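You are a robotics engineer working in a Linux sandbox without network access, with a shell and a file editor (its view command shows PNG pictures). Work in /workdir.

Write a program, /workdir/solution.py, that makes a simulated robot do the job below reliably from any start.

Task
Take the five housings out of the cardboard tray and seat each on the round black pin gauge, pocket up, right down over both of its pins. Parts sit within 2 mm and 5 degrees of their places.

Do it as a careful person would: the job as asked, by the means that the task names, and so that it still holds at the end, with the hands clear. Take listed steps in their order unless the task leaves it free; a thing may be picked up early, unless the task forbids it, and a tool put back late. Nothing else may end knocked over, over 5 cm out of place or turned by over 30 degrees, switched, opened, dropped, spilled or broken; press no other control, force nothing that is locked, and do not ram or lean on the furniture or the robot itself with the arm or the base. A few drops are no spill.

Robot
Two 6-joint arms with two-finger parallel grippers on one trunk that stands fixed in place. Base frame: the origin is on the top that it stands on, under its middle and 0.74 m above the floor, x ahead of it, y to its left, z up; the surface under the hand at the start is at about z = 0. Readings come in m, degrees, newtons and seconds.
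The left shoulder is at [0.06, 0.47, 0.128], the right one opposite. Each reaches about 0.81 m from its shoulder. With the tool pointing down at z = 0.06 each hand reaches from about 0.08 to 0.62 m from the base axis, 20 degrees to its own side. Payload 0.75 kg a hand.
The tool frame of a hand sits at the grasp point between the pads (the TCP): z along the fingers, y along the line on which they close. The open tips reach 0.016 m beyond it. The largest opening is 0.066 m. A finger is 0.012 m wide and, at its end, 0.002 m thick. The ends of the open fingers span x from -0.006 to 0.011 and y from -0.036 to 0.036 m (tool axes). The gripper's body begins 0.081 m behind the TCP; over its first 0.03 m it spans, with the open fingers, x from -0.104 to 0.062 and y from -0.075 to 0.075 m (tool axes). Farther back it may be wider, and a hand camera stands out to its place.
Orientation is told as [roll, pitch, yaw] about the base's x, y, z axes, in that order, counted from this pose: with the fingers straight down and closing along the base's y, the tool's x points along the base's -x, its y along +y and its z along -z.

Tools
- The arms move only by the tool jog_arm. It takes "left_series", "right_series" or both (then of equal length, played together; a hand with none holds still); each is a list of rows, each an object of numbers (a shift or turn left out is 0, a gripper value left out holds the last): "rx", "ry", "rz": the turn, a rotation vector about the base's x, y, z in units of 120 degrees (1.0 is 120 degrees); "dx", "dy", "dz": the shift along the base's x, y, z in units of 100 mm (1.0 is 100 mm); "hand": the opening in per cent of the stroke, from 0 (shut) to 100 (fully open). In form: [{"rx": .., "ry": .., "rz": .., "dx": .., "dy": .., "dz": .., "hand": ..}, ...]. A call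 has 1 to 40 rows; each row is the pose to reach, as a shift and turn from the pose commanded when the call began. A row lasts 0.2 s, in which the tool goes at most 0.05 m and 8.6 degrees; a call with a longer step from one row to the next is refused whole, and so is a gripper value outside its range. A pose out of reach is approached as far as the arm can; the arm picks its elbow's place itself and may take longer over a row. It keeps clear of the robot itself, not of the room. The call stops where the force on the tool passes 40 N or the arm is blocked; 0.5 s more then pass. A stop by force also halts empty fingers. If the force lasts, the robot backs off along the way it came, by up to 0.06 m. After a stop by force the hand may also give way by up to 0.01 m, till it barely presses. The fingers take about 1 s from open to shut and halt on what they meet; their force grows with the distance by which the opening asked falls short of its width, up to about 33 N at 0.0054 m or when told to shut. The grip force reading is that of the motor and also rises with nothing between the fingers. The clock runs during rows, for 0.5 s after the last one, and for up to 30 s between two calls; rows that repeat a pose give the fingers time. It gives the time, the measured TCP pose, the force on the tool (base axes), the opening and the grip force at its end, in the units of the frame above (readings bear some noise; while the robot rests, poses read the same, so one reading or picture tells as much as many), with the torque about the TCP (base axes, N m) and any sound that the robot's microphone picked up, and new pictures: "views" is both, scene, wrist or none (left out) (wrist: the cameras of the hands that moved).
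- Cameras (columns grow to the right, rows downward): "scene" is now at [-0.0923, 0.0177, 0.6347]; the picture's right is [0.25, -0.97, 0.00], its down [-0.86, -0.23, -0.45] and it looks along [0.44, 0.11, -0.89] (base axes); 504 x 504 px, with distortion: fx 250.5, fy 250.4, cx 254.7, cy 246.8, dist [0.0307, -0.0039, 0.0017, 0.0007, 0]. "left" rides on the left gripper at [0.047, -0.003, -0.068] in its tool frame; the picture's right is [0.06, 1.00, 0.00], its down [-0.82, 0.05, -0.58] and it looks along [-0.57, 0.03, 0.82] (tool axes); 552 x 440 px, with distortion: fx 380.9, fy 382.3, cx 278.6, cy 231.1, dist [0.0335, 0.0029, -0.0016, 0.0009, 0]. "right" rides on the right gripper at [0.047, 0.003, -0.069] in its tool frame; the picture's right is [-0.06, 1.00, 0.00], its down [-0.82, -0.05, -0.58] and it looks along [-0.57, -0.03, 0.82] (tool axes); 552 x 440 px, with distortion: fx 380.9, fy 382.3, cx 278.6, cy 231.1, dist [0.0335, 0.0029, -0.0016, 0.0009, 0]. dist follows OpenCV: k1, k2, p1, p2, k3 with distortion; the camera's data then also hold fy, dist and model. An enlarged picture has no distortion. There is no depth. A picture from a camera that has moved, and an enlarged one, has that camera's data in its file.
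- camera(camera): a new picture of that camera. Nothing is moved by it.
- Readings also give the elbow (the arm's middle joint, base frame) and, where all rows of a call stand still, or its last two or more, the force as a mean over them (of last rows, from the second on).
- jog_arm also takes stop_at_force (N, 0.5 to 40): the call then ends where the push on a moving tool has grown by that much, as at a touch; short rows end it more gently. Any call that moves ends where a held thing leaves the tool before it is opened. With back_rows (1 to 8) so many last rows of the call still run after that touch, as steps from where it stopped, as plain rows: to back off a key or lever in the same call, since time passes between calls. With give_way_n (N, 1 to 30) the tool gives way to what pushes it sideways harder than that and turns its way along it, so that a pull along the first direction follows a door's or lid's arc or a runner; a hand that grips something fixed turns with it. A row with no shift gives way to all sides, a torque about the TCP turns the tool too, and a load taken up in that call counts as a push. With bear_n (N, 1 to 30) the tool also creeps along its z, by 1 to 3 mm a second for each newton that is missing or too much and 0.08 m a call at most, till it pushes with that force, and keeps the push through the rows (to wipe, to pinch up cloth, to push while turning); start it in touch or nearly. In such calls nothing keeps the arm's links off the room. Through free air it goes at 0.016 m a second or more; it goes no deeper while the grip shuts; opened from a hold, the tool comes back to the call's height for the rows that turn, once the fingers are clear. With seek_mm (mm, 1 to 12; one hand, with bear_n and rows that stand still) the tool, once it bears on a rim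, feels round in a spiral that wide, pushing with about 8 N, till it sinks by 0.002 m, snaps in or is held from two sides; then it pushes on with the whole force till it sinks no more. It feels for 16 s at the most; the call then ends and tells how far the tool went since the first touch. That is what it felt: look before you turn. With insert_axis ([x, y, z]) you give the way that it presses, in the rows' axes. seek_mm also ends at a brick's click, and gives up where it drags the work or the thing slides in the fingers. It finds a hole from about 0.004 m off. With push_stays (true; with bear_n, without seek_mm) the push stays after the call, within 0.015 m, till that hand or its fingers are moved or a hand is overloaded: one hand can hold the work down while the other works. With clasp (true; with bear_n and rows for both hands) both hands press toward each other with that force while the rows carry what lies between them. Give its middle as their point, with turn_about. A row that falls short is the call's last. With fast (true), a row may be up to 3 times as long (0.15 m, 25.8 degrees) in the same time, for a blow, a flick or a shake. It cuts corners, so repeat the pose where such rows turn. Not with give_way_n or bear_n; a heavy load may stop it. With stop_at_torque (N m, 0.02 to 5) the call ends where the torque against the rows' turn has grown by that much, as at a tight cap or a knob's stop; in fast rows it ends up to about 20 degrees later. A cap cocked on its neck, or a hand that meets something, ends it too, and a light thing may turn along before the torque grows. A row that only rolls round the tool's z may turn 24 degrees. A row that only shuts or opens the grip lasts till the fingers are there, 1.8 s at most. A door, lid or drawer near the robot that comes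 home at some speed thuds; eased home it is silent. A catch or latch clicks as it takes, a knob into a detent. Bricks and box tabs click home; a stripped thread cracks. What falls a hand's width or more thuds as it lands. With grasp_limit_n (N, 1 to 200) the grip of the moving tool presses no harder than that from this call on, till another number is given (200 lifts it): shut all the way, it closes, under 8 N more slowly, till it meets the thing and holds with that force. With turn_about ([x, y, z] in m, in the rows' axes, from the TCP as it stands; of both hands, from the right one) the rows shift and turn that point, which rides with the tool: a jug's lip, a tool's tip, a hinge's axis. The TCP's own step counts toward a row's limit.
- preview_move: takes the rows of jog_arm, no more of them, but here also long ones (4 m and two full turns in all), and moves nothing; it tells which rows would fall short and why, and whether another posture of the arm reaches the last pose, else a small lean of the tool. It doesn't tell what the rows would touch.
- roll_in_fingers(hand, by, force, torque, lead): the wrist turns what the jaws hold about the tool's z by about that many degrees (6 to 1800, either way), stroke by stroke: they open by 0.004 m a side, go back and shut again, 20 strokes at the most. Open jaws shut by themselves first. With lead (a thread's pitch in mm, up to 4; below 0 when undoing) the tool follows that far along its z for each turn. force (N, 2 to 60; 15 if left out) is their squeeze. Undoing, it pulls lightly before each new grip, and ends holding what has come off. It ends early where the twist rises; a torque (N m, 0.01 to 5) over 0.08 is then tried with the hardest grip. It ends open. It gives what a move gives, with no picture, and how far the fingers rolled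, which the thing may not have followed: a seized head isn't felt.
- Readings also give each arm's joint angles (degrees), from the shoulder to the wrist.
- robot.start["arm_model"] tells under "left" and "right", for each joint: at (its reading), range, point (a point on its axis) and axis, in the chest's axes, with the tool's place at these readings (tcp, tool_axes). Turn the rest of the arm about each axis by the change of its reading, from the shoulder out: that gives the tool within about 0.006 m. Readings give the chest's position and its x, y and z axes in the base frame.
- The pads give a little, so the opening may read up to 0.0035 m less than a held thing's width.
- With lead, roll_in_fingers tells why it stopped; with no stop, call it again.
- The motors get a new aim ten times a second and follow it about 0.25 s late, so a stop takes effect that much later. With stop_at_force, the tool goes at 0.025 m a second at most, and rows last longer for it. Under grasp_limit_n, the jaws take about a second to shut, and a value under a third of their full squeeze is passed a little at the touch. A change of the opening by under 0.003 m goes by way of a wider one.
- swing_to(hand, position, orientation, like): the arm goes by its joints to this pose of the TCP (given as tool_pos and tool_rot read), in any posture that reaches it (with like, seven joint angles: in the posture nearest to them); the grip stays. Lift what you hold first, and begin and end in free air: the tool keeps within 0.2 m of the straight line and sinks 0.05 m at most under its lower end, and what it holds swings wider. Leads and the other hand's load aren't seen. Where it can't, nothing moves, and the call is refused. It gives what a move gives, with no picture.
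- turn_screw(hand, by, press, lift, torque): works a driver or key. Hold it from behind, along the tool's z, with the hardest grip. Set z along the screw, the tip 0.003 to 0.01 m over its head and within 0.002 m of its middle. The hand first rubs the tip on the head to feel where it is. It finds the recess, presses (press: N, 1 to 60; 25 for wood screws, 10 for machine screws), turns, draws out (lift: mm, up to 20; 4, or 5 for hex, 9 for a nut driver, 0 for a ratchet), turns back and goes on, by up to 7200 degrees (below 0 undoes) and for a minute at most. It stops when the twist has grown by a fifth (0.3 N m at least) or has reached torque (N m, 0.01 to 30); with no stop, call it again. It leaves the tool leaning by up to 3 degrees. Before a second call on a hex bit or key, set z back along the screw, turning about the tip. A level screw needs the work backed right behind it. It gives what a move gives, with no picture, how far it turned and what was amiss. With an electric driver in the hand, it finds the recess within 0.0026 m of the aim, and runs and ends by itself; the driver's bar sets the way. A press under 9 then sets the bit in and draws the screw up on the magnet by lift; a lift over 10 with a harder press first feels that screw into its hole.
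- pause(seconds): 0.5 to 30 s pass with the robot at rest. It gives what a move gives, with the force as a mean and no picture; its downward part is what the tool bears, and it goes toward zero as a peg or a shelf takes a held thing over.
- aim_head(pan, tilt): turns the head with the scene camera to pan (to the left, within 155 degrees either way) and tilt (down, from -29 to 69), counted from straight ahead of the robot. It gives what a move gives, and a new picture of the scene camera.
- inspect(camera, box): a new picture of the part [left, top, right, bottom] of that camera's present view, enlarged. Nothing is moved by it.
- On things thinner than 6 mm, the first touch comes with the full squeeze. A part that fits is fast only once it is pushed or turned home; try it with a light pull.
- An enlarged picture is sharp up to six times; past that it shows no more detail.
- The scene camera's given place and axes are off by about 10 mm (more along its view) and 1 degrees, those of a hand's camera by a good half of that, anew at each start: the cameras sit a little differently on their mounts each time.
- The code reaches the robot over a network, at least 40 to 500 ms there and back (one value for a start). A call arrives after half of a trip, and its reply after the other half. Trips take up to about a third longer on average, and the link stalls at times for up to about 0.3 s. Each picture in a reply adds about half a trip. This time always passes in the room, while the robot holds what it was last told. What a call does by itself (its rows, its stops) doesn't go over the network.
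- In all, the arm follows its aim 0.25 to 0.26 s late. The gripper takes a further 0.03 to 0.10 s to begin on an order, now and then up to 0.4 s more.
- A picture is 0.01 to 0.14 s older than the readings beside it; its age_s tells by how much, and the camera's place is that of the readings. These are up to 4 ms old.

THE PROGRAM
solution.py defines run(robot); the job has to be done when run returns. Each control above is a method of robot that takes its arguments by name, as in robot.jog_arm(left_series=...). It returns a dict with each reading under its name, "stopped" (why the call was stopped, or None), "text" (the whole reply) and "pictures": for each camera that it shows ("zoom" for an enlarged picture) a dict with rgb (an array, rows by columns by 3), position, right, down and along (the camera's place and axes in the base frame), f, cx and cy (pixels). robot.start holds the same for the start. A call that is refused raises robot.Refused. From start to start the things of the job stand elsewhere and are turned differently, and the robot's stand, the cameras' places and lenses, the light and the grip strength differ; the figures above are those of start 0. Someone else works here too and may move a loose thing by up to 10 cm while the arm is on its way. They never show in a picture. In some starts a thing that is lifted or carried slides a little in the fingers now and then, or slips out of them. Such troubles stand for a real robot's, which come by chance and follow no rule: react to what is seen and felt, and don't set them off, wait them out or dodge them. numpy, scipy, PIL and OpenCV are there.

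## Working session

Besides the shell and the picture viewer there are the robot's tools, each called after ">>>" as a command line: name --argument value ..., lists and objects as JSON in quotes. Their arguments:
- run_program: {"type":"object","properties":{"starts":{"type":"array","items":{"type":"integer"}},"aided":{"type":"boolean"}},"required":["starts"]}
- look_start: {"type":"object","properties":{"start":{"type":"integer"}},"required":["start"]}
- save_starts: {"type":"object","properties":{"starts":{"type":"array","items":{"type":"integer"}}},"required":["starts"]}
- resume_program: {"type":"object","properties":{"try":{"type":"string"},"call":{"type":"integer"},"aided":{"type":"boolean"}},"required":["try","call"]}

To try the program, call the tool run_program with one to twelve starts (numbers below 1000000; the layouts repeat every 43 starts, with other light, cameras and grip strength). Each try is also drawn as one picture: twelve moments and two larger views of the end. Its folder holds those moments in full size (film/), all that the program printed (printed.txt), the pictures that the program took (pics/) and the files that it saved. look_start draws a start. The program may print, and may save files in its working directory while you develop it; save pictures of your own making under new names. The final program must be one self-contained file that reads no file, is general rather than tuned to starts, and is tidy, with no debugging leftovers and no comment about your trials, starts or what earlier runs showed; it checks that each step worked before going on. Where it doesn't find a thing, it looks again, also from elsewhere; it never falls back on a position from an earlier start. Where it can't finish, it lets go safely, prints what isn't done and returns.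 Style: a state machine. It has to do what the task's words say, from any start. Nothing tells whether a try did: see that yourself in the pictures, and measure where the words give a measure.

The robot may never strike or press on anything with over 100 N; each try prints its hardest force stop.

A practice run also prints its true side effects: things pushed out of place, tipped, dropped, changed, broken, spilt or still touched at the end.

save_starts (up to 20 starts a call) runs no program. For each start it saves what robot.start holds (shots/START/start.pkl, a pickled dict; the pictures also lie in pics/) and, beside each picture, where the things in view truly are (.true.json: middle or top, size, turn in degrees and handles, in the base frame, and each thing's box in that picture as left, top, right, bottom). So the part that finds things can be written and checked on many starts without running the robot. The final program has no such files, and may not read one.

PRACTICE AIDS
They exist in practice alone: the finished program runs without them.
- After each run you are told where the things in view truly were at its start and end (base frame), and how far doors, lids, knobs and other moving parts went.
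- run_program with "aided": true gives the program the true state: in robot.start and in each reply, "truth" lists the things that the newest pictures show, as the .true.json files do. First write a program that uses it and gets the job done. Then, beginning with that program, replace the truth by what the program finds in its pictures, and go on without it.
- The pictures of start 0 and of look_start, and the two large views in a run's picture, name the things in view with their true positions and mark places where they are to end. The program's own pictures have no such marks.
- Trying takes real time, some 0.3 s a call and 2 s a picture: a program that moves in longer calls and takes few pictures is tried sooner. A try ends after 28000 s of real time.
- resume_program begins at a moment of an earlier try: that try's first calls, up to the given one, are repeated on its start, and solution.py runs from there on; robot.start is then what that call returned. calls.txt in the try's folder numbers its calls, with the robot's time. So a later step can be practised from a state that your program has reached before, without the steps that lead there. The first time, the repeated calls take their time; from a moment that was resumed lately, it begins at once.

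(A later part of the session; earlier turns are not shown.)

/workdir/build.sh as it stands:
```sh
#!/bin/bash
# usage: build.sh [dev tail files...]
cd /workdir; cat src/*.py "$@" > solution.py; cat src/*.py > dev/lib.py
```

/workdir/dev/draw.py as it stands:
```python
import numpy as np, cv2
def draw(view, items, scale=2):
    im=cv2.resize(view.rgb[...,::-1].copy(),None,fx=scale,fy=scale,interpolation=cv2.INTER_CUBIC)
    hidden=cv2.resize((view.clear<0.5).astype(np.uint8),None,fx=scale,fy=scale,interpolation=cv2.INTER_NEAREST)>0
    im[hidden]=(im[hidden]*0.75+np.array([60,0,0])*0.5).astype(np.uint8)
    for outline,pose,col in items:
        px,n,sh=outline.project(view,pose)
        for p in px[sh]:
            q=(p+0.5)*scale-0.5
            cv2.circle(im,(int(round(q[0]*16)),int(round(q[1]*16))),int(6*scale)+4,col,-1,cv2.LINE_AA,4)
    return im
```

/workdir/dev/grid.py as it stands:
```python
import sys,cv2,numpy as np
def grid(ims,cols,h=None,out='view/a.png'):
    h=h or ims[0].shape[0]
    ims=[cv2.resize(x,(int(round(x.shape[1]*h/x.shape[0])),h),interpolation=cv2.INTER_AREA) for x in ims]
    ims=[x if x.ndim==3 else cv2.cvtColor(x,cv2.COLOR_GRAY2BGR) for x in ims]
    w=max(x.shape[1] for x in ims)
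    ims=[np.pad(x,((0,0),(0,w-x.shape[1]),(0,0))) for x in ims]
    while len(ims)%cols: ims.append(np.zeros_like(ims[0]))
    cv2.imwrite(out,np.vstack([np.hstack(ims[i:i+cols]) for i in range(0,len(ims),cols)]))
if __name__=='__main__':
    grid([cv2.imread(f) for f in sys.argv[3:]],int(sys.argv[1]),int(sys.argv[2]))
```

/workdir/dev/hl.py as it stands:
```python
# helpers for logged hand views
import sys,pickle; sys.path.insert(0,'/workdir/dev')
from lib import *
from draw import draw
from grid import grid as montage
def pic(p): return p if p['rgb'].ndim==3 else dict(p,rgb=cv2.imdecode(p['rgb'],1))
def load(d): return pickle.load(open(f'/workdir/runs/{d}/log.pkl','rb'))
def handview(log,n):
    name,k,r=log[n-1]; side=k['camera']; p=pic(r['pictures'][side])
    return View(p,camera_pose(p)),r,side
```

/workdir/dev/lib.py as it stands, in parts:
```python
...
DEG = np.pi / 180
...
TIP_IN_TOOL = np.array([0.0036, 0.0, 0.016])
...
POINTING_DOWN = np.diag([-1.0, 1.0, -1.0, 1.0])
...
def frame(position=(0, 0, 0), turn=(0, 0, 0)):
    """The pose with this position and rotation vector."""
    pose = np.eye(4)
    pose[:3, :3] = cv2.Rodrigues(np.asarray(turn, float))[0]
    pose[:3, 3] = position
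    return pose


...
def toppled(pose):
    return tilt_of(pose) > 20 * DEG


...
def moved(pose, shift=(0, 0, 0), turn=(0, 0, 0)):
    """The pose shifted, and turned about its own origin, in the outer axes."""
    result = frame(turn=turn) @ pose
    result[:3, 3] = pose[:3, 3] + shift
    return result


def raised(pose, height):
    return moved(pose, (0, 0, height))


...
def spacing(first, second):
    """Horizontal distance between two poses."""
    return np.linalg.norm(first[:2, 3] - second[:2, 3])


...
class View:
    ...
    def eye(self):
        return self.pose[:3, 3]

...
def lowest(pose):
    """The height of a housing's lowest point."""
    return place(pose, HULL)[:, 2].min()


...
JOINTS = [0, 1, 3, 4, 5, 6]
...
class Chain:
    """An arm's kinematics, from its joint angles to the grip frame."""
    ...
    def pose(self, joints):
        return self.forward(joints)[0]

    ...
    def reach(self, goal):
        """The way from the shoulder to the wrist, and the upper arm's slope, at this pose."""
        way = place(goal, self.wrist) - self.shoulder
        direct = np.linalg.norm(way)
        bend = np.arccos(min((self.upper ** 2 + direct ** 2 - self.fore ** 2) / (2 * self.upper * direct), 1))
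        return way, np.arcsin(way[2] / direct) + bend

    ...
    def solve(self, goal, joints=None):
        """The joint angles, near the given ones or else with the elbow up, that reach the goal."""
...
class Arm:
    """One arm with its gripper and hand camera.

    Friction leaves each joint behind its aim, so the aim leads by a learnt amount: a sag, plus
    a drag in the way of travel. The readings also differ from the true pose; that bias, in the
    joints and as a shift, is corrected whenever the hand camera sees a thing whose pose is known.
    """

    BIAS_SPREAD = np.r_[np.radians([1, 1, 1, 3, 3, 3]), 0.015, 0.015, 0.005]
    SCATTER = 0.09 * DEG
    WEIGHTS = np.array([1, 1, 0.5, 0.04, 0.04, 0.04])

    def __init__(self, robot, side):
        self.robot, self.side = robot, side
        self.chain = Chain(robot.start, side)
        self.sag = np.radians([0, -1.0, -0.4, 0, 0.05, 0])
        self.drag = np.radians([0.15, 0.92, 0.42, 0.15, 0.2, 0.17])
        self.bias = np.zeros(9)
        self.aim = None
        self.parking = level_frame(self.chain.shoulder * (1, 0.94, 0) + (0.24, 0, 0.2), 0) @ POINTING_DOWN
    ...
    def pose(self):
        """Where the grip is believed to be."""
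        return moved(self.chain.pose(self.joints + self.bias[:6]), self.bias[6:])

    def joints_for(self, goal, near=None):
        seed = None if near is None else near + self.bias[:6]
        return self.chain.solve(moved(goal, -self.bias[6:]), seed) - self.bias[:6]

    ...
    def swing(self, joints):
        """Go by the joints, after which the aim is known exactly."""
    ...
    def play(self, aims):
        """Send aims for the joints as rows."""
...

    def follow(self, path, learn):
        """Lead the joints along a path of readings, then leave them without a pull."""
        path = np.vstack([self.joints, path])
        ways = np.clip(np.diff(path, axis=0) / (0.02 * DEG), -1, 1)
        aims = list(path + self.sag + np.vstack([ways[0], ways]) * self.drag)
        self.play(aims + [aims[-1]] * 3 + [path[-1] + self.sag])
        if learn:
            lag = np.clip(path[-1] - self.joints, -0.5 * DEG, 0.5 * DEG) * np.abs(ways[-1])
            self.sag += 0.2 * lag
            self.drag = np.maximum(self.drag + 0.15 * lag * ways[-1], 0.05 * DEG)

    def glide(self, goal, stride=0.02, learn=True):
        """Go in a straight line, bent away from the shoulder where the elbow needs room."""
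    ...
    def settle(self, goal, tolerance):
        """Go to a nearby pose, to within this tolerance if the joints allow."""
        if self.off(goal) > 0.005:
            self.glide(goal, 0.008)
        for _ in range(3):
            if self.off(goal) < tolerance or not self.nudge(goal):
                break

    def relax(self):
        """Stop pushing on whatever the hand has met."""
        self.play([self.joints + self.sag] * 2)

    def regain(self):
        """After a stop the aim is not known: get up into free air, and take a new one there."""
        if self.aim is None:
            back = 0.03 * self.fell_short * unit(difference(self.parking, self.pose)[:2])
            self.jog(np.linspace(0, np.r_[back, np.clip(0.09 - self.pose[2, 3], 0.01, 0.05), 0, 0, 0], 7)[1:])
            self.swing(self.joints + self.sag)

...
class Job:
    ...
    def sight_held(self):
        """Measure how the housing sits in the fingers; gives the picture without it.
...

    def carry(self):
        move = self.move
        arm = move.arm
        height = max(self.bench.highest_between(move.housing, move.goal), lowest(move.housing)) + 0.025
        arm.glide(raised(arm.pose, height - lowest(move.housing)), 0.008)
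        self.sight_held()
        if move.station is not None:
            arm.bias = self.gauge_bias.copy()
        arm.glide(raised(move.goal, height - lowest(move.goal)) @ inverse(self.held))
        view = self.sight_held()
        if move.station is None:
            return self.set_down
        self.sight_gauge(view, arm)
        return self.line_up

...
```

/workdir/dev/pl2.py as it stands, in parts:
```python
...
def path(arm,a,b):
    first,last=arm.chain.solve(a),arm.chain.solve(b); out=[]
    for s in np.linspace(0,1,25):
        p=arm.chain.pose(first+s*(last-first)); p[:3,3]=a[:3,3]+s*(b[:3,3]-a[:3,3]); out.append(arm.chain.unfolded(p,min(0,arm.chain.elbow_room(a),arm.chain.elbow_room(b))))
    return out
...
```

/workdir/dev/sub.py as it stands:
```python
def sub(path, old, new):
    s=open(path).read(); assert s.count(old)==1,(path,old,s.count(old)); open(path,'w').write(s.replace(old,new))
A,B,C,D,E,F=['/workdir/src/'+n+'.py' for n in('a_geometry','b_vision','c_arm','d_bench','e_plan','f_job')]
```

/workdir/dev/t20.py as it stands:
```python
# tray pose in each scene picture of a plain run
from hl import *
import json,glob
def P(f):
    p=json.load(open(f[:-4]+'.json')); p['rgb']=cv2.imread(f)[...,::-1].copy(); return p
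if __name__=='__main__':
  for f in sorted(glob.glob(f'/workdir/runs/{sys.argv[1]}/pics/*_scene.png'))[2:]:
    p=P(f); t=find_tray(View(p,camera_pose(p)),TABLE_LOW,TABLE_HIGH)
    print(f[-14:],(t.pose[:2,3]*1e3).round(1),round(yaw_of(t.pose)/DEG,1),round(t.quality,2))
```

View /workdir/view/a.png

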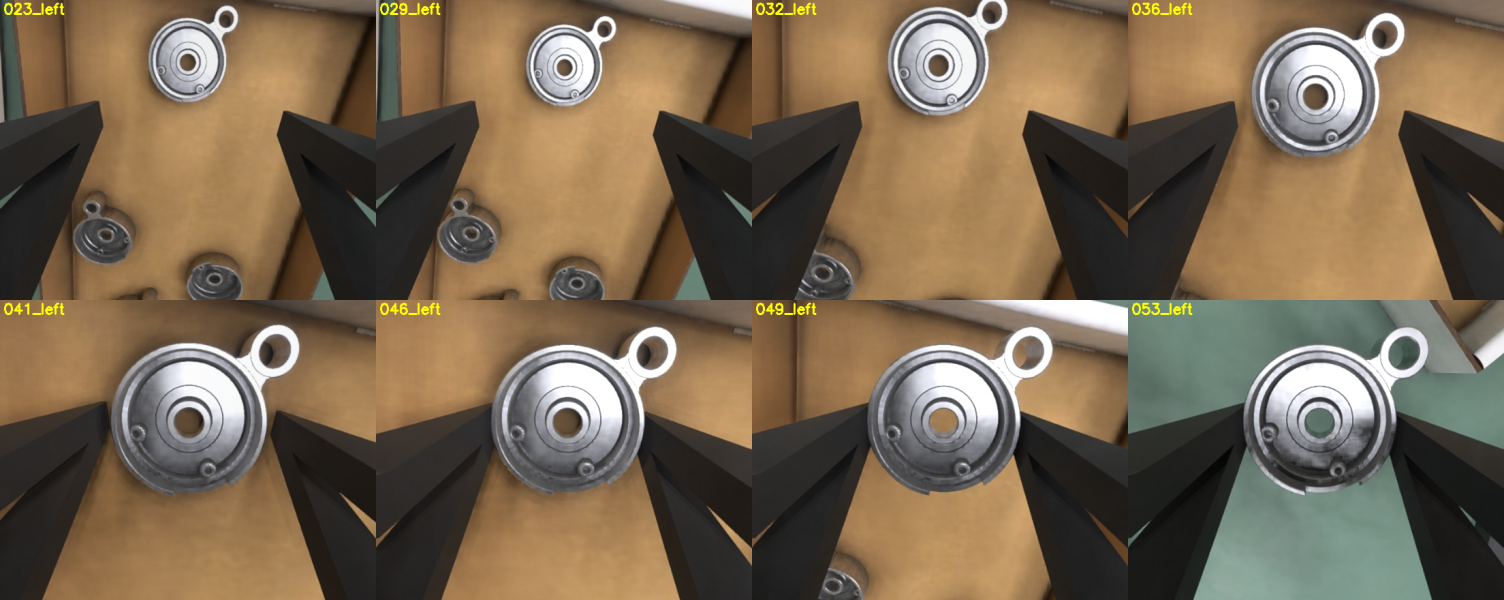

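```bash
cd /workdir/dev && cat > t21.py <<'E'
# heights of the held housing after the lift and after the carry, against reach
from hl import *
import glob
rows=[]
for d in sorted(glob.glob('/workdir/runs/02[4-6]_*')+glob.glob('/workdir/runs/01[67]_*')):
    try: V=pickle.load(open(d+'/views.pkl','rb'))
    except Exception: continue
    for a,b,c in zip(V,V[1:],V[2:]):
        if a['state']=='take' and b['state']=='carry' and c['state']=='carry' and b['held'] is not None and c['held'] is not None:
            h0=a['grip']@b['held']; h1=b['grip']@b['held']; h2=c['grip']@c['held']
            if toppled(h0): continue
            sh=np.array([0.06,0.47 if b['side']=='left' else -0.47])
            rows.append((np.linalg.norm(h0[:2,3]-sh),np.linalg.norm(h2[:2,3]-sh),lowest(h1)*1e3,lowest(h2)*1e3,b['side']=='left',int(d[-3:].strip('t')),b['n']))
R=np.array(rows); R=R[(R[:,2]>52)|(R[:,3]>66)]; R=R[R[:,3]>62]; print(len(R))
for lo in np.arange(0.15,0.7,0.05):
    m=(R[:,0]>=lo)&(R[:,0]<lo+0.05)
    if m.any(): print(f'{lo:.2f} n{m.sum():3d} after lift min/med/max',np.percentile(R[m,2],[0,10,50,100]).round(0),' after carry',np.percentile(R[m,3],[0,50,100]).round(0))
print(R[np.argsort(R[:,2])[:10]].round(2))
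E
python3 t21.py
```

```text
380
0.15 n  4 after lift min/med/max [75. 75. 76. 78.]  after carry [70. 71. 72.]
0.20 n 12 after lift min/med/max [74. 75. 76. 79.]  after carry [70. 72. 73.]
0.25 n 23 after lift min/med/max [74. 75. 76. 79.]  after carry [71. 72. 74.]
0.30 n 26 after lift min/med/max [74. 74. 76. 78.]  after carry [69. 73. 75.]
0.35 n 45 after lift min/med/max [71. 74. 76. 78.]  after carry [70. 73. 77.]
0.40 n 44 after lift min/med/max [56. 70. 73. 77.]  after carry [64. 75. 79.]
0.45 n127 after lift min/med/max [56. 67. 70. 75.]  after carry [62. 76. 80.]
0.50 n 95 after lift min/med/max [61. 64. 67. 74.]  after carry [69. 76. 81.]
0.55 n  4 after lift min/med/max [62. 63. 67. 71.]  after carry [73. 76. 80.]
[[4.600e-01 3.000e-01 5.552e+01 6.357e+01 0.000e+00 4.900e+01 7.700e+01]
 [4.600e-01 2.900e-01 5.557e+01 6.336e+01 0.000e+00 9.200e+01 1.440e+02]
 [4.500e-01 2.900e-01 5.563e+01 6.382e+01 0.000e+00 5.100e+01 5.900e+01]
 [4.500e-01 2.900e-01 5.571e+01 6.224e+01 0.000e+00 4.700e+01 7.600e+01]
 [4.600e-01 2.900e-01 5.747e+01 6.396e+01 0.000e+00 5.800e+01 7.200e+01]
 [5.400e-01 3.500e-01 6.080e+01 7.268e+01 0.000e+00 9.300e+01 5.590e+02]
 [5.400e-01 3.500e-01 6.080e+01 7.418e+01 0.000e+00 6.200e+01 3.220e+02]
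 [5.400e-01 4.100e-01 6.101e+01 7.123e+01 0.000e+00 5.300e+01 6.670e+02]
 [5.600e-01 4.500e-01 6.250e+01 7.284e+01 0.000e+00 6.100e+01 7.200e+01]
 [5.000e-01 5.100e-01 6.310e+01 7.378e+01 1.000e+00 1.100e+02 8.200e+01]]
```

```bash
cd /workdir/dev && cat > t22.py <<'E'
# lead needed by each joint against posture
from hl import *
import glob
out=[]
for d in sorted(glob.glob('/workdir/runs/024_*')+glob.glob('/workdir/runs/026_*')):
    st,log=pickle.load(open(d+'/log.pkl','rb')); ch={s:Chain(st,s) for s in('left','right')}; cmd={}; q={}
    for name,k,r in log:
        if name=='swing_to':
            s=k['hand']; T=np.eye(4); T[:3,:3]=Rotation.from_euler('xyz',k['orientation'],degrees=True).as_matrix(); T=T@POINTING_DOWN; T[:3,3]=k['position']; cmd[s]=T
        elif name=='jog_arm':
            s='left' if 'left_series' in k else 'right'; rows=k[s+'_series']
            if r['stopped'] or any('out of reach' in x for x in r): cmd[s]=None
            if cmd.get(s) is not None and 'dx' in rows[-1]:
                P=[moved(cmd[s],np.array([w['dx'],w['dy'],w['dz']])*0.1,np.array([w['rx'],w['ry'],w['rz']])*120*DEG) for w in rows]
                cmd[s]=P[-1]; j=np.radians(r[s+'_joint angles'])[JOINTS]
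                if len(P)>=9 and s in q:
                    a=[ch[s].solve(p@frame(TIP_IN_TOOL),j) for p in (P[-8],P[-6],P[-2])]
                    mono=(np.sign(a[2]-a[1])==np.sign(a[1]-a[0]))&(np.sign(a[2]-a[0])==np.sign(j-q[s]))&(np.abs(a[2]-a[0])>1*DEG)&(np.abs(j-q[s])>1.5*DEG)
                    g=ch[s].pose(j); way,slope=ch[s].reach(g)
                    if g[2,3]>0.03: out.append((int(d.split('start')[1]),s=='left',np.hypot(*way[:2]),ch[s].upper*np.cos(slope),np.hypot(*(g[:2,3]-ch[s].shoulder[:2])),r[s+'_gripper_width'],*((a[2]-j)/DEG),*(np.sign(a[2]-a[0])*mono)))
        for s in ch:
            if s+'_joint angles' in r: q[s]=np.radians(r[s+'_joint angles'])[JOINTS]
R=np.array(out); np.save('lag.npy',R); print(R.shape)
for J in range(6):
    for sg in(-1,1):
        txt=''
        for lo in np.arange(0.1,0.6,0.07):
            m=(R[:,12+J]==sg)&(R[:,2]>=lo)&(R[:,2]<lo+0.07)
            txt+=f' {np.median(R[m,6+J]):5.2f}±{R[m,6+J].std():.2f}({m.sum():3d})' if m.sum()>2 else ' '*16
        print(J,f'{sg:2d}',txt)
E
OMP_NUM_THREADS=1 python3 t22.py
```

```text
(1265, 18)
0 -1                  -0.17±0.22( 76) -0.16±0.19(153) -0.11±0.18( 35) -0.13±0.19( 37)                                                
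0  1                   0.10±0.12(  4)  0.12±0.15( 34)  0.18±0.17( 31)  0.20±0.13( 39)  0.15±0.14(154)  0.14±0.07( 24)                
1 -1                  -1.18±0.16( 42) -1.41±0.25(134) -1.85±0.17(102) -2.12±0.16(105) -2.58±0.20(127) -2.81±0.06(  3)                
1  1                   0.20±0.18(  7)  0.03±0.18( 65) -0.05±0.15( 81) -0.14±0.14( 99) -0.28±0.20(231) -0.32±0.24( 43)                
2 -1                  -0.78±0.16( 13) -0.77±0.17( 81) -0.76±0.18(101) -0.85±0.18(132) -0.83±0.28(286) -0.85±0.41( 52)                
2  1                   0.01±0.13(  7)  0.13±0.19( 56)  0.03±0.17( 69)  0.04±0.22( 53)  0.08±0.27( 36)  0.04±0.34( 12)                
3 -1                  -0.26±0.15(  5) -0.15±0.14(  8)                  0.01±0.11(  4) -0.22±0.11(  6)                                
3  1                   0.17±0.06(  3)  0.11±0.11(  9)  0.16±0.09(  7)  0.15±0.09( 10)  0.13±0.28(  7)  0.13±0.09(  3)                
4 -1                  -0.10±0.15(  7) -0.23±0.17( 69) -0.22±0.19( 90) -0.22±0.17( 81) -0.25±0.19(100) -0.27±0.21( 29)                
4  1                   0.16±0.17( 72)  0.16±0.15(180)  0.19±0.14( 79)  0.24±0.17( 98)  0.21±0.23(180)  0.28±0.27( 36)                
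5 -1                  -0.15±0.27( 30) -0.20±0.21(100) -0.11±0.82( 33) -0.20±0.19( 44) -0.14±0.15( 87) -0.16±0.10( 18)                
5  1                   0.17±0.18( 26)  0.14±0.36( 63)  0.13±0.84( 36)  0.15±1.07( 39)  0.19±1.17( 67)  0.22±0.09( 10)                
```

```bash
cd /workdir/dev && python3 - <<'E'
import numpy as np
R=np.load('lag.npy'); m=R[:,13]!=0; X=R[m]; w=X[:,13]; s=X[:,2]-0.36
for name,A in (('const',np.c_[w*0+1,w]),('wrist',np.c_[w*0+1,w,s,s*w]),('wrist+upper',np.c_[w*0+1,w,s,s*w,X[:,3],X[:,3]*w])):
    c=np.linalg.lstsq(A,X[:,7],rcond=None)[0]; e=X[:,7]-A@c; print(name,c.round(2),e.std().round(3))
    
A=np.c_[w*0+1,w,s,s*w]; e=X[:,7]-A@np.linalg.lstsq(A,X[:,7],rcond=None)[0]
print('per run/arm offsets, lifting', [round(e[(X[:,0]==k)&(X[:,1]==a)&(w<0)].mean(),2) for k in np.unique(X[:,0])[:8] for a in(0,1)])
E
grep -n swing_to ../runs/028_start247/calls.txt; python3 - <<'E'
from t20 import *
d='/workdir/runs/028_start247/pics/'
for f in sorted(glob.glob(d+'*.json'))[6:40]:
    p=json.load(open(f))
    if 'right.json' in f or 'left.json' in f: print(f[len(d):],p['position'],p['along'],p['right'])
    else: print(f[len(d):],end=' ')
E
```

```text
const [-1.06  0.88] 0.397
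wrist [-1.    0.92 -3.41  1.86] 0.18
wrist+upper [-0.83  0.83 -1.4   0.56 -2.09  1.27] 0.177
per run/arm offsets, lifting [np.float64(-0.05), np.float64(-0.1), np.float64(0.11), np.float64(-0.08), np.float64(-0.07), np.float64(0.04), np.float64(0.16), np.float64(-0.16), np.float64(-0.05), np.float64(-0.0), np.float64(-0.0), np.float64(0.06), np.float64(-0.01), np.float64(0.04), np.float64(-0.02), np.float64(0.09)]
1:1 1.5 s swing_to
4:4 6.4 s swing_to
126:126 233.2 s swing_to
145:145 267.5 s swing_to
009_scene.json 010_zoom.json 014_right.json [0.2589, -0.2953, 0.2134] [0.4633, 0.3442, -0.8166] [-0.5997, 0.8002, -0.0031]
016_scene.json 017_zoom.json 018_zoom.json 021_right.json [0.2553, 0.0082, 0.1936] [0.6026, 0.1158, -0.7896] [-0.1937, 0.981, -0.004]
028_right.json [0.2669, 0.0122, 0.1428] [0.585, 0.1233, -0.8017] [-0.2113, 0.9774, -0.0039]
035_right.json [0.2678, 0.0117, 0.1079] [0.5838, 0.128, -0.8018] [-0.213, 0.9771, 0.0008]
038_right.json [0.267, 0.013, 0.0887] [0.5949, 0.1323, -0.7928] [-0.2151, 0.9766, 0.0016]
042_right.json [0.2672, 0.0125, 0.0883] [0.5921, 0.1317, -0.7951] [-0.2125, 0.9772, 0.0035]
045_right.json [0.2675, 0.0127, 0.157] [0.5926, 0.1239, -0.7959] [-0.2061, 0.9785, -0.0012]
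048_right.json [0.2356, -0.2944, 0.1665] [0.5211, 0.3176, -0.7923] [-0.5417, 0.8404, -0.0194]
050_right.json [0.2355, -0.2951, 0.1348] [0.5108, 0.3134, -0.8005] [-0.5421, 0.8402, -0.017]
057_right.json [0.2368, -0.2952, 0.1208] [0.5111, 0.3142, -0.8] [-0.5423, 0.84, -0.0165]
062_right.json [0.2361, -0.2947, 0.1204] [0.5082, 0.3124, -0.8025] [-0.5376, 0.8432, -0.0122]
064_right.json [0.237, -0.2941, 0.1154] [0.5006, 0.3133, -0.807] [-0.5437, 0.8392, -0.0115]
067_right.json [0.236, -0.2947, 0.1087] [0.5043, 0.3179, -0.8029] [-0.5447, 0.8385, -0.0102]
069_right.json [0.2367, -0.2939, 0.1046] [0.5039, 0.3141, -0.8046] [-0.5446, 0.8386, -0.0137]
074_right.json [0.2373, -0.2935, 0.1444] [0.5204, 0.3215, -0.791] [-0.5383, 0.8427, -0.0115]
078_scene.json 079_zoom.json 080_zoom.json 081_zoom.json 085_left.json [0.3385, 0.1273, 0.1919] [0.4305, -0.3741, -0.8214] [0.655, 0.7556, -0.0008]
088_zoom.json 091_left.json [0.3243, 0.1316, 0.1883] [0.4485, -0.4067, -0.7959] [0.6788, 0.7343, 0.0072]
094_left.json [0.3383, 0.1147, 0.152] [0.4306, -0.3707, -0.8228] [0.6792, 0.7335, 0.025]
100_left.json [0.3391, 0.1171, 0.1127] [0.4252, -0.3785, -0.8222] [0.6813, 0.7318, 0.0155]
103_left.json [0.3409, 0.1176, 0.0923] [0.4143, -0.3849, -0.8248] [0.6816, 0.7318, 0.0009]
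105_left.json [0.341, 0.1174, 0.0923] [0.4147, -0.386, -0.8241] [0.6815, 0.7319, 0.0001]
107_left.json [0.3414, 0.1173, 0.1587] [0.4107, -0.3803, -0.8286] [0.6815, 0.7317, 0.002]
110_left.json [0.1711, 0.0316, 0.1659] [-0.1335, -0.5521, -0.8231] [0.9716, -0.2366, 0.0012]
120_scene.json 
```

```bash
cd /workdir/dev && sed -n 108,150p ../runs/028_start247/calls.txt | tr '\n' ';'; echo; python3 - <<'E'
from t20 import *
d='/workdir/runs/028_start247/pics/'; ims=[]
for f in sorted(glob.glob(d+'*.json'))[40:66]:
    p=json.load(open(f))
    if 'right.json' in f or 'left.json' in f:
        print(f[len(d):],p['position'],p['along'],p['right'])
        im=cv2.imread(f[:-5]+'.png'); cv2.putText(im,f[len(d):-5],(5,20),0,0.7,(0,255,255),2); ims.append(im)
    else: print(f[len(d):],end=' ')
montage(ims[:10],5,240,'/workdir/view/a.png')
E
```

```text
108 201.4 s jog_arm;109 207.9 s jog_arm;110 208.0 s camera;111 208.1 s inspect;112 208.6 s inspect;113 209.3 s inspect;114 210.0 s inspect;115 213.6 s jog_arm;116 219.7 s jog_arm;117 219.8 s camera;118 221.7 s jog_arm;119 224.5 s jog_arm;120 224.6 s camera;121 227.4 s jog_arm;122 229.2 s jog_arm;123 229.2 s camera;124 230.6 s jog_arm;125 232.4 s jog_arm;126 233.2 s swing_to;127 235.8 s jog_arm;128 241.7 s jog_arm;129 241.7 s camera;130 241.9 s inspect;131 242.4 s inspect;132 243.6 s inspect;133 244.2 s inspect;134 247.6 s jog_arm;135 253.8 s jog_arm;136 253.8 s camera;137 255.8 s jog_arm;138 258.6 s jog_arm;139 258.7 s camera;140 261.5 s jog_arm;141 263.3 s jog_arm;142 263.4 s camera;143 265.0 s jog_arm;144 266.7 s jog_arm;145 267.5 s swing_to;146 270.1 s jog_arm;147 276.0 s jog_arm;148 276.1 s camera;149 276.3 s inspect;150 276.8 s inspect;
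121_zoom.json 122_zoom.json 123_zoom.json 124_zoom.json 128_right.json [0.1406, -0.0583, 0.1883] [0.2189, 0.5606, -0.7986] [-0.9466, 0.3206, -0.0345]
131_right.json [0.1448, -0.0441, 0.1472] [0.2041, 0.5585, -0.8039] [-0.9468, 0.3213, -0.0172]
135_scene.json 136_zoom.json 137_zoom.json 138_zoom.json 139_zoom.json 143_right.json [0.0629, -0.1166, 0.1872] [0.2608, 0.5367, -0.8024] [-0.9072, 0.4206, -0.0135]
146_right.json [0.0663, -0.1063, 0.1456] [0.246, 0.5429, -0.803] [-0.9096, 0.4154, 0.0022]
149_right.json [0.0654, -0.1043, 0.1092] [0.2528, 0.5379, -0.8042] [-0.9113, 0.4117, -0.011]
156_scene.json 157_zoom.json 158_zoom.json 159_zoom.json 160_zoom.json 163_right.json [0.0556, -0.1126, 0.1862] [0.3322, 0.5025, -0.7982] [-0.8455, 0.5338, -0.0158]
167_right.json [0.0631, -0.1036, 0.1471] [0.3164, 0.5045, -0.8033] [-0.8449, 0.5348, 0.0031]
170_right.json [0.062, -0.1021, 0.1087] [0.3209, 0.5064, -0.8003] [-0.8496, 0.5273, -0.007]
177_scene.json 178_zoom.json 179_zoom.json 180_zoom.json 
```

View /workdir/view/a.png

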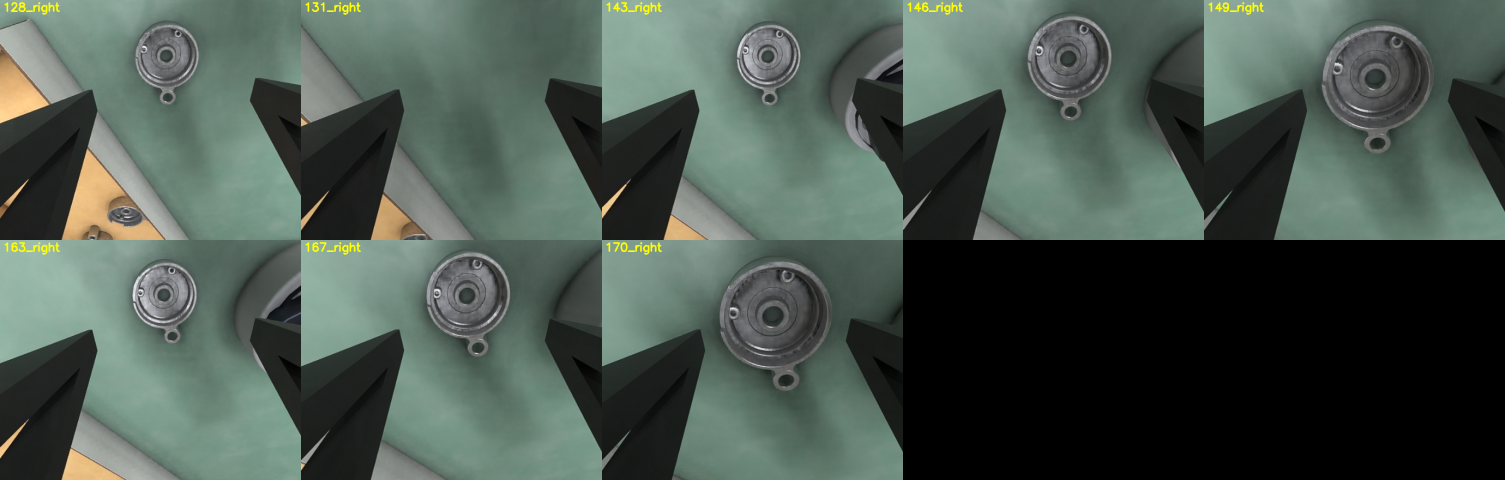

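```bash
cd /workdir && cp -r src src_old6 && cp solution.py dev/final_f0c09d7f.py && python3 - <<'E'
import sys; sys.path.insert(0,'dev')
from sub import *
sub(C,'''    Friction leaves each joint behind its aim, so the aim leads by a learnt amount: a sag, plus
    a drag in the way of travel. The readings also differ from the true pose; that bias, in the
    joints and as a shift, is corrected whenever the hand camera sees a thing whose pose is known.
    """

''','''    Friction leaves each joint behind its aim, so the aim leads by a learnt amount: a sag, plus
    a drag in the way of travel. At the shoulder, both grow as the arm stretches out. The readings
    also differ from the true pose; that bias, in the joints and as a shift, is corrected whenever
    the hand camera sees a thing whose pose is known.
    """

    MIDDLE_REACH = 0.36
    SAG_PER_METRE, DRAG_PER_METRE = np.radians([0, -3.4, 0, 0, 0, 0]), np.radians([0, 1.85, 0, 0, 0, 0])
''')
sub(C,'''    def follow(self, path, learn):
''','''    def aim_for(self, joints, way=0):
        """The aim that brings the joints to these readings as they go this way, or that lets them rest there."""
        stretch = spacing(self.chain.pose(joints) @ frame(self.chain.wrist), frame(self.chain.shoulder))
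        stretch -= self.MIDDLE_REACH
        return joints + self.sag + stretch * self.SAG_PER_METRE + way * (self.drag + stretch * self.DRAG_PER_METRE)

    def follow(self, path, learn):
''')
sub(C,'''        aims = list(path + self.sag + np.vstack([ways[0], ways]) * self.drag)
        self.play(aims + [aims[-1]] * 3 + [path[-1] + self.sag])
''','''        aims = [self.aim_for(joints, way) for joints, way in zip(path, [ways[0], *ways])]
        self.play(aims + [aims[-1]] * 3 + [self.aim_for(path[-1])])
''')
sub(C,'''self.play([self.joints + self.sag] * 2)''','''self.play([self.aim_for(self.joints)] * 2)''')
sub(C,'''self.swing(self.joints + self.sag)''','''self.swing(self.aim_for(self.joints))''')
sub(C,'''        stretch = spacing(self.chain.pose(joints) @ frame(self.chain.wrist), frame(self.chain.shoulder))
        stretch -= self.MIDDLE_REACH
''','''        stretch = np.linalg.norm(self.chain.reach(self.chain.pose(joints))[0][:2]) - self.MIDDLE_REACH
''')
sub(F,'''    def carry(self):
        move = self.move
''','''    def carry(self):
        """Lift the housing clear of what lies on its way, and bring it over its goal."""
        move = self.move
''')
sub(F,'''        arm.glide(raised(arm.pose, height - lowest(move.housing)), 0.008)
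        self.sight_held()
''','''        for _ in range(3):
            arm.glide(raised(arm.pose, height - lowest(arm.pose @ self.held)), 0.008)
            self.sight_held()
            if lowest(arm.pose @ self.held) > height - 0.006:
                break
''')
E
grep -n "self.sag" src/*.py; ./build.sh dev/tail_dev.py; awk 'length($0)>120{print NR": "$0}' dev/lib.py; python3 - <<'E'
import sys,pickle; sys.path.insert(0,'/workdir/dev')
from hl import *
st,log=load('024_start106')
class Fake:
    def __init__(s,st): s.start=st
a=Arm(Fake(st),'left')
for x in (0.25,0.42,0.6):
    j=a.joints_for(frame((x,0.47,0.05))@POINTING_DOWN); print(x,[((a.aim_for(j,w)-j)/DEG)[1].round(2) for w in(-1,0,1)])
E
```

```text
src/c_arm.py:114:        self.sag = np.radians([0, -1.0, -0.4, 0, 0.05, 0])
src/c_arm.py:177:        return joints + self.sag + stretch * self.SAG_PER_METRE + way * (self.drag + stretch * self.DRAG_PER_METRE)
src/c_arm.py:187:            self.sag += 0.2 * lag
0.25 [np.float64(-1.05), np.float64(-0.43), np.float64(0.18)]
0.42 [np.float64(-1.94), np.float64(-1.01), np.float64(-0.09)]
0.6 [np.float64(-2.88), np.float64(-1.62), np.float64(-0.36)]
```

>>> run_program --starts '[293,285,251,252,253,254,255,256,257,227,228,259]'

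```text
start 293: the program ran to its end; ended at 956 s after 405 calls; force stops 0; side effects: none; picture: runs/029_start293/film.png
truly, at the start (base frame, m): deburred housing middle [0.411, 0.347, 0.012], turned 113.0 degrees; deburred housing middle [0.444, 0.248, 0.012], turned -112.0 degrees; deburred housing middle [0.38, 0.192, 0.012], turned 73.0 degrees; deburred housing middle [0.486, 0.15, 0.012], turned -71.0 degrees; deburred housing middle [0.434, -0.006, 0.012], turned -123.0 degrees; tagged cardboard tray middle [0.416, 0.179, 0.026], turned 3.0 degrees; gauging leaflet middle [0.662, -0.107, 0.133], turned -92.0 degrees
truly, at the end (base frame, m): deburred housing middle [0.349, -0.178, 0.027], turned -108.0 degrees; deburred housing middle [0.39, -0.235, 0.027], turned -180.0 degrees; deburred housing middle [0.281, -0.2, 0.027], turned -36.0 degrees; deburred housing middle [0.349, -0.292, 0.027], turned 108.0 degrees; deburred housing middle [0.281, -0.27, 0.027], turned 36.0 degrees; tagged cardboard tray middle [0.416, 0.179, 0.026], turned 3.0 degrees
carry: the left arm stopped: stopped in row 15 (left hand): the held thing left the tool; the commanded pose is now the measured one
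All housings are seated.

start 285: the program ran to its end; ended at 707 s after 372 calls; force stops 0; side effects: none; picture: runs/029_start285/film.png
truly, at the start (base frame, m): deburred housing middle [0.396, 0.314, 0.012], turned -137.0 degrees; deburred housing middle [0.475, 0.181, 0.012], turned 8.0 degrees; deburred housing middle [0.354, 0.122, 0.012], turned -121.0 degrees; deburred housing middle [0.461, 0.069, 0.012], turned 132.0 degrees; deburred housing middle [0.405, -0.031, 0.012], turned 112.0 degrees; tagged cardboard tray middle [0.431, 0.144, 0.026], turned 2.0 degrees; gauging leaflet middle [0.665, -0.116, 0.133], turned -91.0 degrees
truly, at the end (base frame, m): deburred housing middle [0.349, -0.178, 0.027], turned -108.0 degrees; deburred housing middle [0.39, -0.235, 0.027], turned -180.0 degrees; deburred housing middle [0.282, -0.2, 0.027], turned -36.0 degrees; deburred housing middle [0.349, -0.292, 0.027], turned 108.0 degrees; deburred housing middle [0.282, -0.27, 0.027], turned 36.0 degrees; tagged cardboard tray middle [0.431, 0.144, 0.026], turned 3.0 degrees
take: the housing is no longer where it was
All housings are seated.

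start 251: the program ran to its end; ended at 784 s after 385 calls; force stops 0; side effects: none; picture: runs/029_start251/film.png
truly, at the start (base frame, m): deburred housing middle [0.242, 0.302, 0.012], turned -148.0 degrees; deburred housing middle [0.326, 0.171, 0.012], turned -168.0 degrees; deburred housing middle [0.184, 0.083, 0.012], turned -147.0 degrees; deburred housing middle [0.31, -0.013, 0.012], turned -46.0 degrees; deburred housing middle [0.179, -0.039, 0.012], turned 30.0 degrees; tagged cardboard tray middle [0.262, 0.117, 0.026], turned -10.0 degrees; gauging leaflet middle [0.538, -0.083, 0.133], turned -90.0 degrees
truly, at the end (base frame, m): deburred housing middle [0.248, -0.178, 0.027], turned -108.0 degrees; deburred housing middle [0.29, -0.235, 0.027], turned -180.0 degrees; deburred housing middle [0.181, -0.2, 0.027], turned -36.0 degrees; deburred housing middle [0.249, -0.292, 0.027], turned 108.0 degrees; deburred housing middle [0.182, -0.27, 0.027], turned 36.0 degrees; tagged cardboard tray middle [0.262, 0.116, 0.026], turned -10.0 degrees; gauging leaflet middle [0.538, -0.083, 0.133], turned -90.0 degrees
All housings are seated.

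start 252: the program ran to its end; ended at 921 s after 437 calls; force stops 0; side effects: none; picture: runs/029_start252/film.png
truly, at the start (base frame, m): deburred housing middle [0.396, 0.357, 0.012], turned 90.0 degrees; deburred housing middle [0.422, 0.261, 0.012], turned -114.0 degrees; deburred housing middle [0.334, 0.231, 0.012], turned 90.0 degrees; deburred housing middle [0.456, 0.158, 0.012], turned -62.0 degrees; deburred housing middle [0.368, 0.044, 0.012], turned 11.0 degrees; tagged cardboard tray middle [0.391, 0.193, 0.026], turned 1.0 degrees; gauging leaflet middle [0.637, -0.184, 0.133], turned -92.0 degrees
truly, at the end (base frame, m): deburred housing middle [0.349, -0.128, 0.027], turned -108.0 degrees; deburred housing middle [0.39, -0.185, 0.027], turned -180.0 degrees; deburred housing middle [0.282, -0.15, 0.027], turned -36.0 degrees; deburred housing middle [0.349, -0.242, 0.027], turned 108.0 degrees; deburred housing middle [0.282, -0.22, 0.027], turned 37.0 degrees; tagged cardboard tray middle [0.391, 0.193, 0.026], turned 1.0 degrees; gauging leaflet middle [0.637, -0.184, 0.133], turned -92.0 degrees
take: the housing is no longer where it was
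carry: the right arm stopped: stopped in row 10 (right hand): the held thing left the tool; the commanded pose is now the measured one
carry: the right arm stopped: stopped in row 11 (right hand): the held thing left the tool; the commanded pose is now the measured one
All housings are seated.

start 253: the program ran to its end; ended at 833 s after 432 calls; force stops 0; side effects: none; picture: runs/029_start253/film.png
truly, at the start (base frame, m): deburred housing middle [0.15, 0.279, 0.012], turned -39.0 degrees; deburred housing middle [0.247, 0.164, 0.012], turned -94.0 degrees; deburred housing middle [0.187, 0.057, 0.012], turned 102.0 degrees; deburred housing middle [0.285, 0.061, 0.012], turned 142.0 degrees; deburred housing middle [0.206, -0.041, 0.012], turned -70.0 degrees; gauging leaflet middle [0.529, -0.168, 0.133], turned -92.0 degrees; tagged cardboard tray middle [0.243, 0.13, 0.026], turned 12.0 degrees
truly, at the end (base frame, m): deburred housing middle [0.249, -0.178, 0.027], turned -108.0 degrees; deburred housing middle [0.29, -0.235, 0.027], turned -180.0 degrees; deburred housing middle [0.249, -0.292, 0.027], turned 108.0 degrees; deburred housing middle [0.182, -0.2, 0.027], turned -36.0 degrees; deburred housing middle [0.182, -0.27, 0.027], turned 36.0 degrees; gauging leaflet middle [0.529, -0.168, 0.133], turned -92.0 degrees; tagged cardboard tray middle [0.244, 0.129, 0.026], turned 12.0 degrees
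take: the housing is no longer where it was
carry: the right arm stopped: stopped in row 9 (right hand): the held thing left the tool; the commanded pose is now the measured one
carry: the right arm stopped: stopped in row 15 (right hand): the held thing left the tool; the commanded pose is now the measured one
All housings are seated.

start 254: the program ran to its end; ended at 801 s after 407 calls; force stops 0; side effects: none; picture: runs/029_start254/film.png
truly, at the start (base frame, m): deburred housing middle [0.224, 0.27, 0.012], turned -91.0 degrees; deburred housing middle [0.329, 0.198, 0.012], turned -104.0 degrees; deburred housing middle [0.246, 0.139, 0.012], turned -109.0 degrees; deburred housing middle [0.368, 0.103, 0.012], turned 87.0 degrees; deburred housing middle [0.308, -0.054, 0.012], turned 177.0 degrees; tagged cardboard tray middle [0.311, 0.125, 0.026], turned 11.0 degrees; gauging leaflet middle [0.609, -0.139, 0.133], turned -79.0 degrees
truly, at the end (base frame, m): deburred housing middle [0.349, -0.178, 0.027], turned -108.0 degrees; deburred housing middle [0.39, -0.235, 0.027], turned 180.0 degrees; deburred housing middle [0.282, -0.2, 0.027], turned -36.0 degrees; deburred housing middle [0.349, -0.292, 0.027], turned 108.0 degrees; deburred housing middle [0.282, -0.27, 0.027], turned 36.0 degrees; tagged cardboard tray middle [0.311, 0.125, 0.026], turned 11.0 degrees; gauging leaflet middle [0.609, -0.139, 0.133], turned -79.0 degrees
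carry: the right arm stopped: stopped in row 10 (right hand): the held thing left the tool; the commanded pose is now the measured one
All housings are seated.

start 255: the program ran to its end; ended at 893 s after 436 calls; force stops 0; side effects: none; picture: runs/029_start255/film.png
truly, at the start (base frame, m): deburred housing middle [0.331, 0.413, 0.012], turned 14.0 degrees; deburred housing middle [0.428, 0.313, 0.012], turned 10.0 degrees; deburred housing middle [0.307, 0.303, 0.012], turned 169.0 degrees; deburred housing middle [0.425, 0.191, 0.012], turned -92.0 degrees; deburred housing middle [0.35, 0.065, 0.012], turned 91.0 degrees; tagged cardboard tray middle [0.362, 0.221, 0.026], turned -8.0 degrees
truly, at the end (base frame, m): deburred housing middle [0.299, -0.128, 0.027], turned -108.0 degrees; deburred housing middle [0.34, -0.185, 0.027], turned -180.0 degrees; deburred housing middle [0.231, -0.149, 0.027], turned -36.0 degrees; deburred housing middle [0.299, -0.242, 0.027], turned 108.0 degrees; deburred housing middle [0.232, -0.22, 0.027], turned 36.0 degrees; tagged cardboard tray middle [0.362, 0.221, 0.026], turned -8.0 degrees
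carry: the left arm stopped: stopped in row 9 (left hand): the held thing left the tool; the commanded pose is now the measured one
take: the housing is no longer where it was
carry: the left arm stopped: stopped in row 10 (left hand): the held thing left the tool; the commanded pose is now the measured one
All housings are seated.

start 256: the program ran to its end; ended at 874 s after 390 calls; force stops 0; side effects: none; picture: runs/029_start256/film.png
truly, at the start (base frame, m): deburred housing middle [0.24, 0.274, 0.012], turned -25.0 degrees; deburred housing middle [0.304, 0.17, 0.012], turned -19.0 degrees; deburred housing middle [0.195, 0.105, 0.012], turned -163.0 degrees; deburred housing middle [0.382, 0.054, 0.009], turned 44.0 degrees; deburred housing middle [0.206, -0.046, 0.012], turned -131.0 degrees; gauging leaflet middle [0.549, -0.106, 0.133], turned -90.0 degrees; tagged cardboard tray middle [0.25, 0.125, 0.026], turned -5.0 degrees
truly, at the end (base frame, m): deburred housing middle [0.249, -0.178, 0.027], turned -108.0 degrees; deburred housing middle [0.29, -0.235, 0.027], turned -180.0 degrees; deburred housing middle [0.181, -0.199, 0.027], turned -36.0 degrees; deburred housing middle [0.249, -0.292, 0.027], turned 108.0 degrees; deburred housing middle [0.182, -0.27, 0.027], turned 36.0 degrees; tagged cardboard tray middle [0.25, 0.124, 0.026], turned -5.0 degrees; gauging leaflet middle [0.549, -0.106, 0.133], turned -90.0 degrees
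All housings are seated.

start 257: the program ran to its end; ended at 752 s after 399 calls; force stops 0; side effects: none; picture: runs/029_start257/film.png
truly, at the start (base frame, m): deburred housing middle [0.338, 0.308, 0.012], turned -4.0 degrees; deburred housing middle [0.386, 0.21, 0.012], turned -75.0 degrees; deburred housing middle [0.299, 0.079, 0.012], turned 160.0 degrees; deburred housing middle [0.394, 0.058, 0.012], turned -80.0 degrees; deburred housing middle [0.289, -0.036, 0.012], turned -53.0 degrees; tagged cardboard tray middle [0.336, 0.123, 0.026], turned 4.0 degrees; gauging leaflet middle [0.646, -0.163, 0.133], turned -95.0 degrees
truly, at the end (base frame, m): deburred housing middle [0.349, -0.178, 0.027], turned -108.0 degrees; deburred housing middle [0.39, -0.235, 0.027], turned 180.0 degrees; deburred housing middle [0.282, -0.2, 0.027], turned -36.0 degrees; deburred housing middle [0.349, -0.292, 0.027], turned 108.0 degrees; deburred housing middle [0.282, -0.27, 0.027], turned 36.0 degrees; tagged cardboard tray middle [0.336, 0.123, 0.026], turned 4.0 degrees
take: the housing is no longer where it was
All housings are seated.

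start 227: the program ran to its end; ended at 683 s after 346 calls; force stops 0; side effects: none; picture: runs/029_start227/film.png
truly, at the start (base frame, m): deburred housing middle [0.291, 0.319, 0.012], turned -70.0 degrees; deburred housing middle [0.392, 0.242, 0.012], turned -49.0 degrees; deburred housing middle [0.144, 0.163, 0.009], turned 33.0 degrees; deburred housing middle [0.374, 0.1, 0.012], turned 10.0 degrees; deburred housing middle [0.314, -0.004, 0.012], turned 10.0 degrees; tagged cardboard tray middle [0.34, 0.145, 0.026], turned 0.0 degrees; gauging leaflet middle [0.586, -0.209, 0.133], turned -94.0 degrees
truly, at the end (base frame, m): deburred housing middle [0.349, -0.178, 0.027], turned -108.0 degrees; deburred housing middle [0.39, -0.235, 0.027], turned 180.0 degrees; deburred housing middle [0.282, -0.2, 0.027], turned -36.0 degrees; deburred housing middle [0.349, -0.292, 0.027], turned 108.0 degrees; deburred housing middle [0.282, -0.27, 0.027], turned 36.0 degrees; tagged cardboard tray middle [0.34, 0.145, 0.026], turned 0.0 degrees; gauging leaflet middle [0.586, -0.209, 0.133], turned -94.0 degrees
All housings are seated.

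start 228: the program ran to its end; ended at 1985 s after 769 calls; force stops 92, the hardest at 60 N; side effects: none; picture: runs/029_start228/film.png
truly, at the start (base frame, m): deburred housing middle [0.251, 0.293, 0.012], turned 116.0 degrees; deburred housing middle [0.334, 0.196, 0.012], turned -74.0 degrees; deburred housing middle [0.224, 0.075, 0.012], turned -112.0 degrees; deburred housing middle [0.354, 0.062, 0.012], turned -41.0 degrees; deburred housing middle [0.238, -0.032, 0.012], turned 96.0 degrees; gauging leaflet middle [0.559, -0.128, 0.133], turned -94.0 degrees; tagged cardboard tray middle [0.267, 0.139, 0.026], turned 10.0 degrees
truly, at the end (base frame, m): deburred housing middle [0.252, 0.293, 0.012], turned 116.0 degrees; deburred housing middle [0.334, 0.196, 0.012], turned -74.0 degrees; deburred housing middle [0.224, 0.075, 0.012], turned -112.0 degrees; deburred housing middle [0.354, 0.062, 0.012], turned -41.0 degrees; deburred housing middle [0.142, -0.271, 0.009], turned 70.0 degrees; tagged cardboard tray middle [0.267, 0.139, 0.026], turned 10.0 degrees; gauging leaflet middle [0.559, -0.128, 0.133], turned -94.0 degrees
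the force on the tool passed its limit at 47 N (the readings are from after the stop); the commanded pose is now the measured one
set_down: the right arm stopped: stopped in row 6 (right hand): the force on the tool passed its limit at 49 N (the readings are from after the stop); the commanded pose is now the measured one
set_down: the right arm stopped: stopped in row 5 (right hand): the force on the tool passed its limit at 47 N (the readings are from after the stop); the commanded pose is now the measured one
set_down: the right arm stopped: stopped in row 5 (right hand): the force on the tool passed its limit at 51 N (the readings are from after the stop); the commanded pose is now the measured one
set_down: the right arm stopped: stopped in row 5 (right hand): the force on the tool passed its limit at 47 N (the readings are from after the stop); the commanded pose is now the measured one
set_down: the right arm stopped: stopped in row 5 (right hand): the force on the tool passed its limit at 47 N (the readings are from after the stop); the commanded pose is now the measured one
set_down: the right arm stopped: stopped in row 5 (right hand): the force on the tool passed its limit at 47 N (the readings are from after the stop); the commanded pose is now the measured one
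set_down: the right arm stopped: stopped in row 6 (right hand): the force on the tool passed its limit at 43 N (the readings are from after the stop); the commanded pose is now the measured one
set_down: the right arm stopped: stopped in row 6 (right hand): the force on the tool passed its limit at 49 N (the readings are from after the stop); the commanded pose is now the measured one
set_down: the right arm stopped: stopped in row 5 (right hand): the force on the tool passed its limit at 47 N (the readings are from after the stop); the commanded pose is now the measured one
set_down: the right arm stopped: stopped in row 7 (right hand): the force on the tool passed its limit at 42 N (the readings are from after the stop); the commanded pose is now the measured one
set_down: the right arm stopped: stopped in row 6 (right hand): the force on the tool passed its limit at 50 N (the readings are from after the stop); the commanded pose is now the measured one
set_down: the right arm stopped: stopped in row 5 (right hand): the force on the tool passed its limit at 51 N (the readings are from after the stop); the commanded pose is now the measured one
Not done: 5 of the 5 housings not seated.

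start 259: the program ran to its end; ended at 747 s after 412 calls; force stops 0; side effects: none; picture: runs/029_start259/film.png
truly, at the start (base frame, m): deburred housing middle [0.316, -0.333, 0.012], turned -135.0 degrees; deburred housing middle [0.228, -0.251, 0.012], turned 76.0 degrees; deburred housing middle [0.284, -0.186, 0.012], turned -99.0 degrees; deburred housing middle [0.205, -0.108, 0.012], turned -39.0 degrees; deburred housing middle [0.206, 0.002, 0.012], turned -103.0 degrees; tagged cardboard tray middle [0.246, -0.178, 0.026], turned -169.0 degrees
truly, at the end (base frame, m): deburred housing middle [0.218, 0.2, 0.027], turned 144.0 degrees; deburred housing middle [0.152, 0.178, 0.027], turned 72.0 degrees; deburred housing middle [0.218, 0.27, 0.027], turned -144.0 degrees; deburred housing middle [0.11, 0.235, 0.027], turned 0.0 degrees; deburred housing middle [0.152, 0.292, 0.027], turned -72.0 degrees; tagged cardboard tray middle [0.246, -0.178, 0.026], turned -169.0 degrees
carry: the right arm stopped: stopped in row 10 (right hand): the held thing left the tool; the commanded pose is now the measured one
carry: the left arm stopped: stopped in row 10 (left hand): the held thing left the tool; the commanded pose is now the measured one
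All housings are seated.
```

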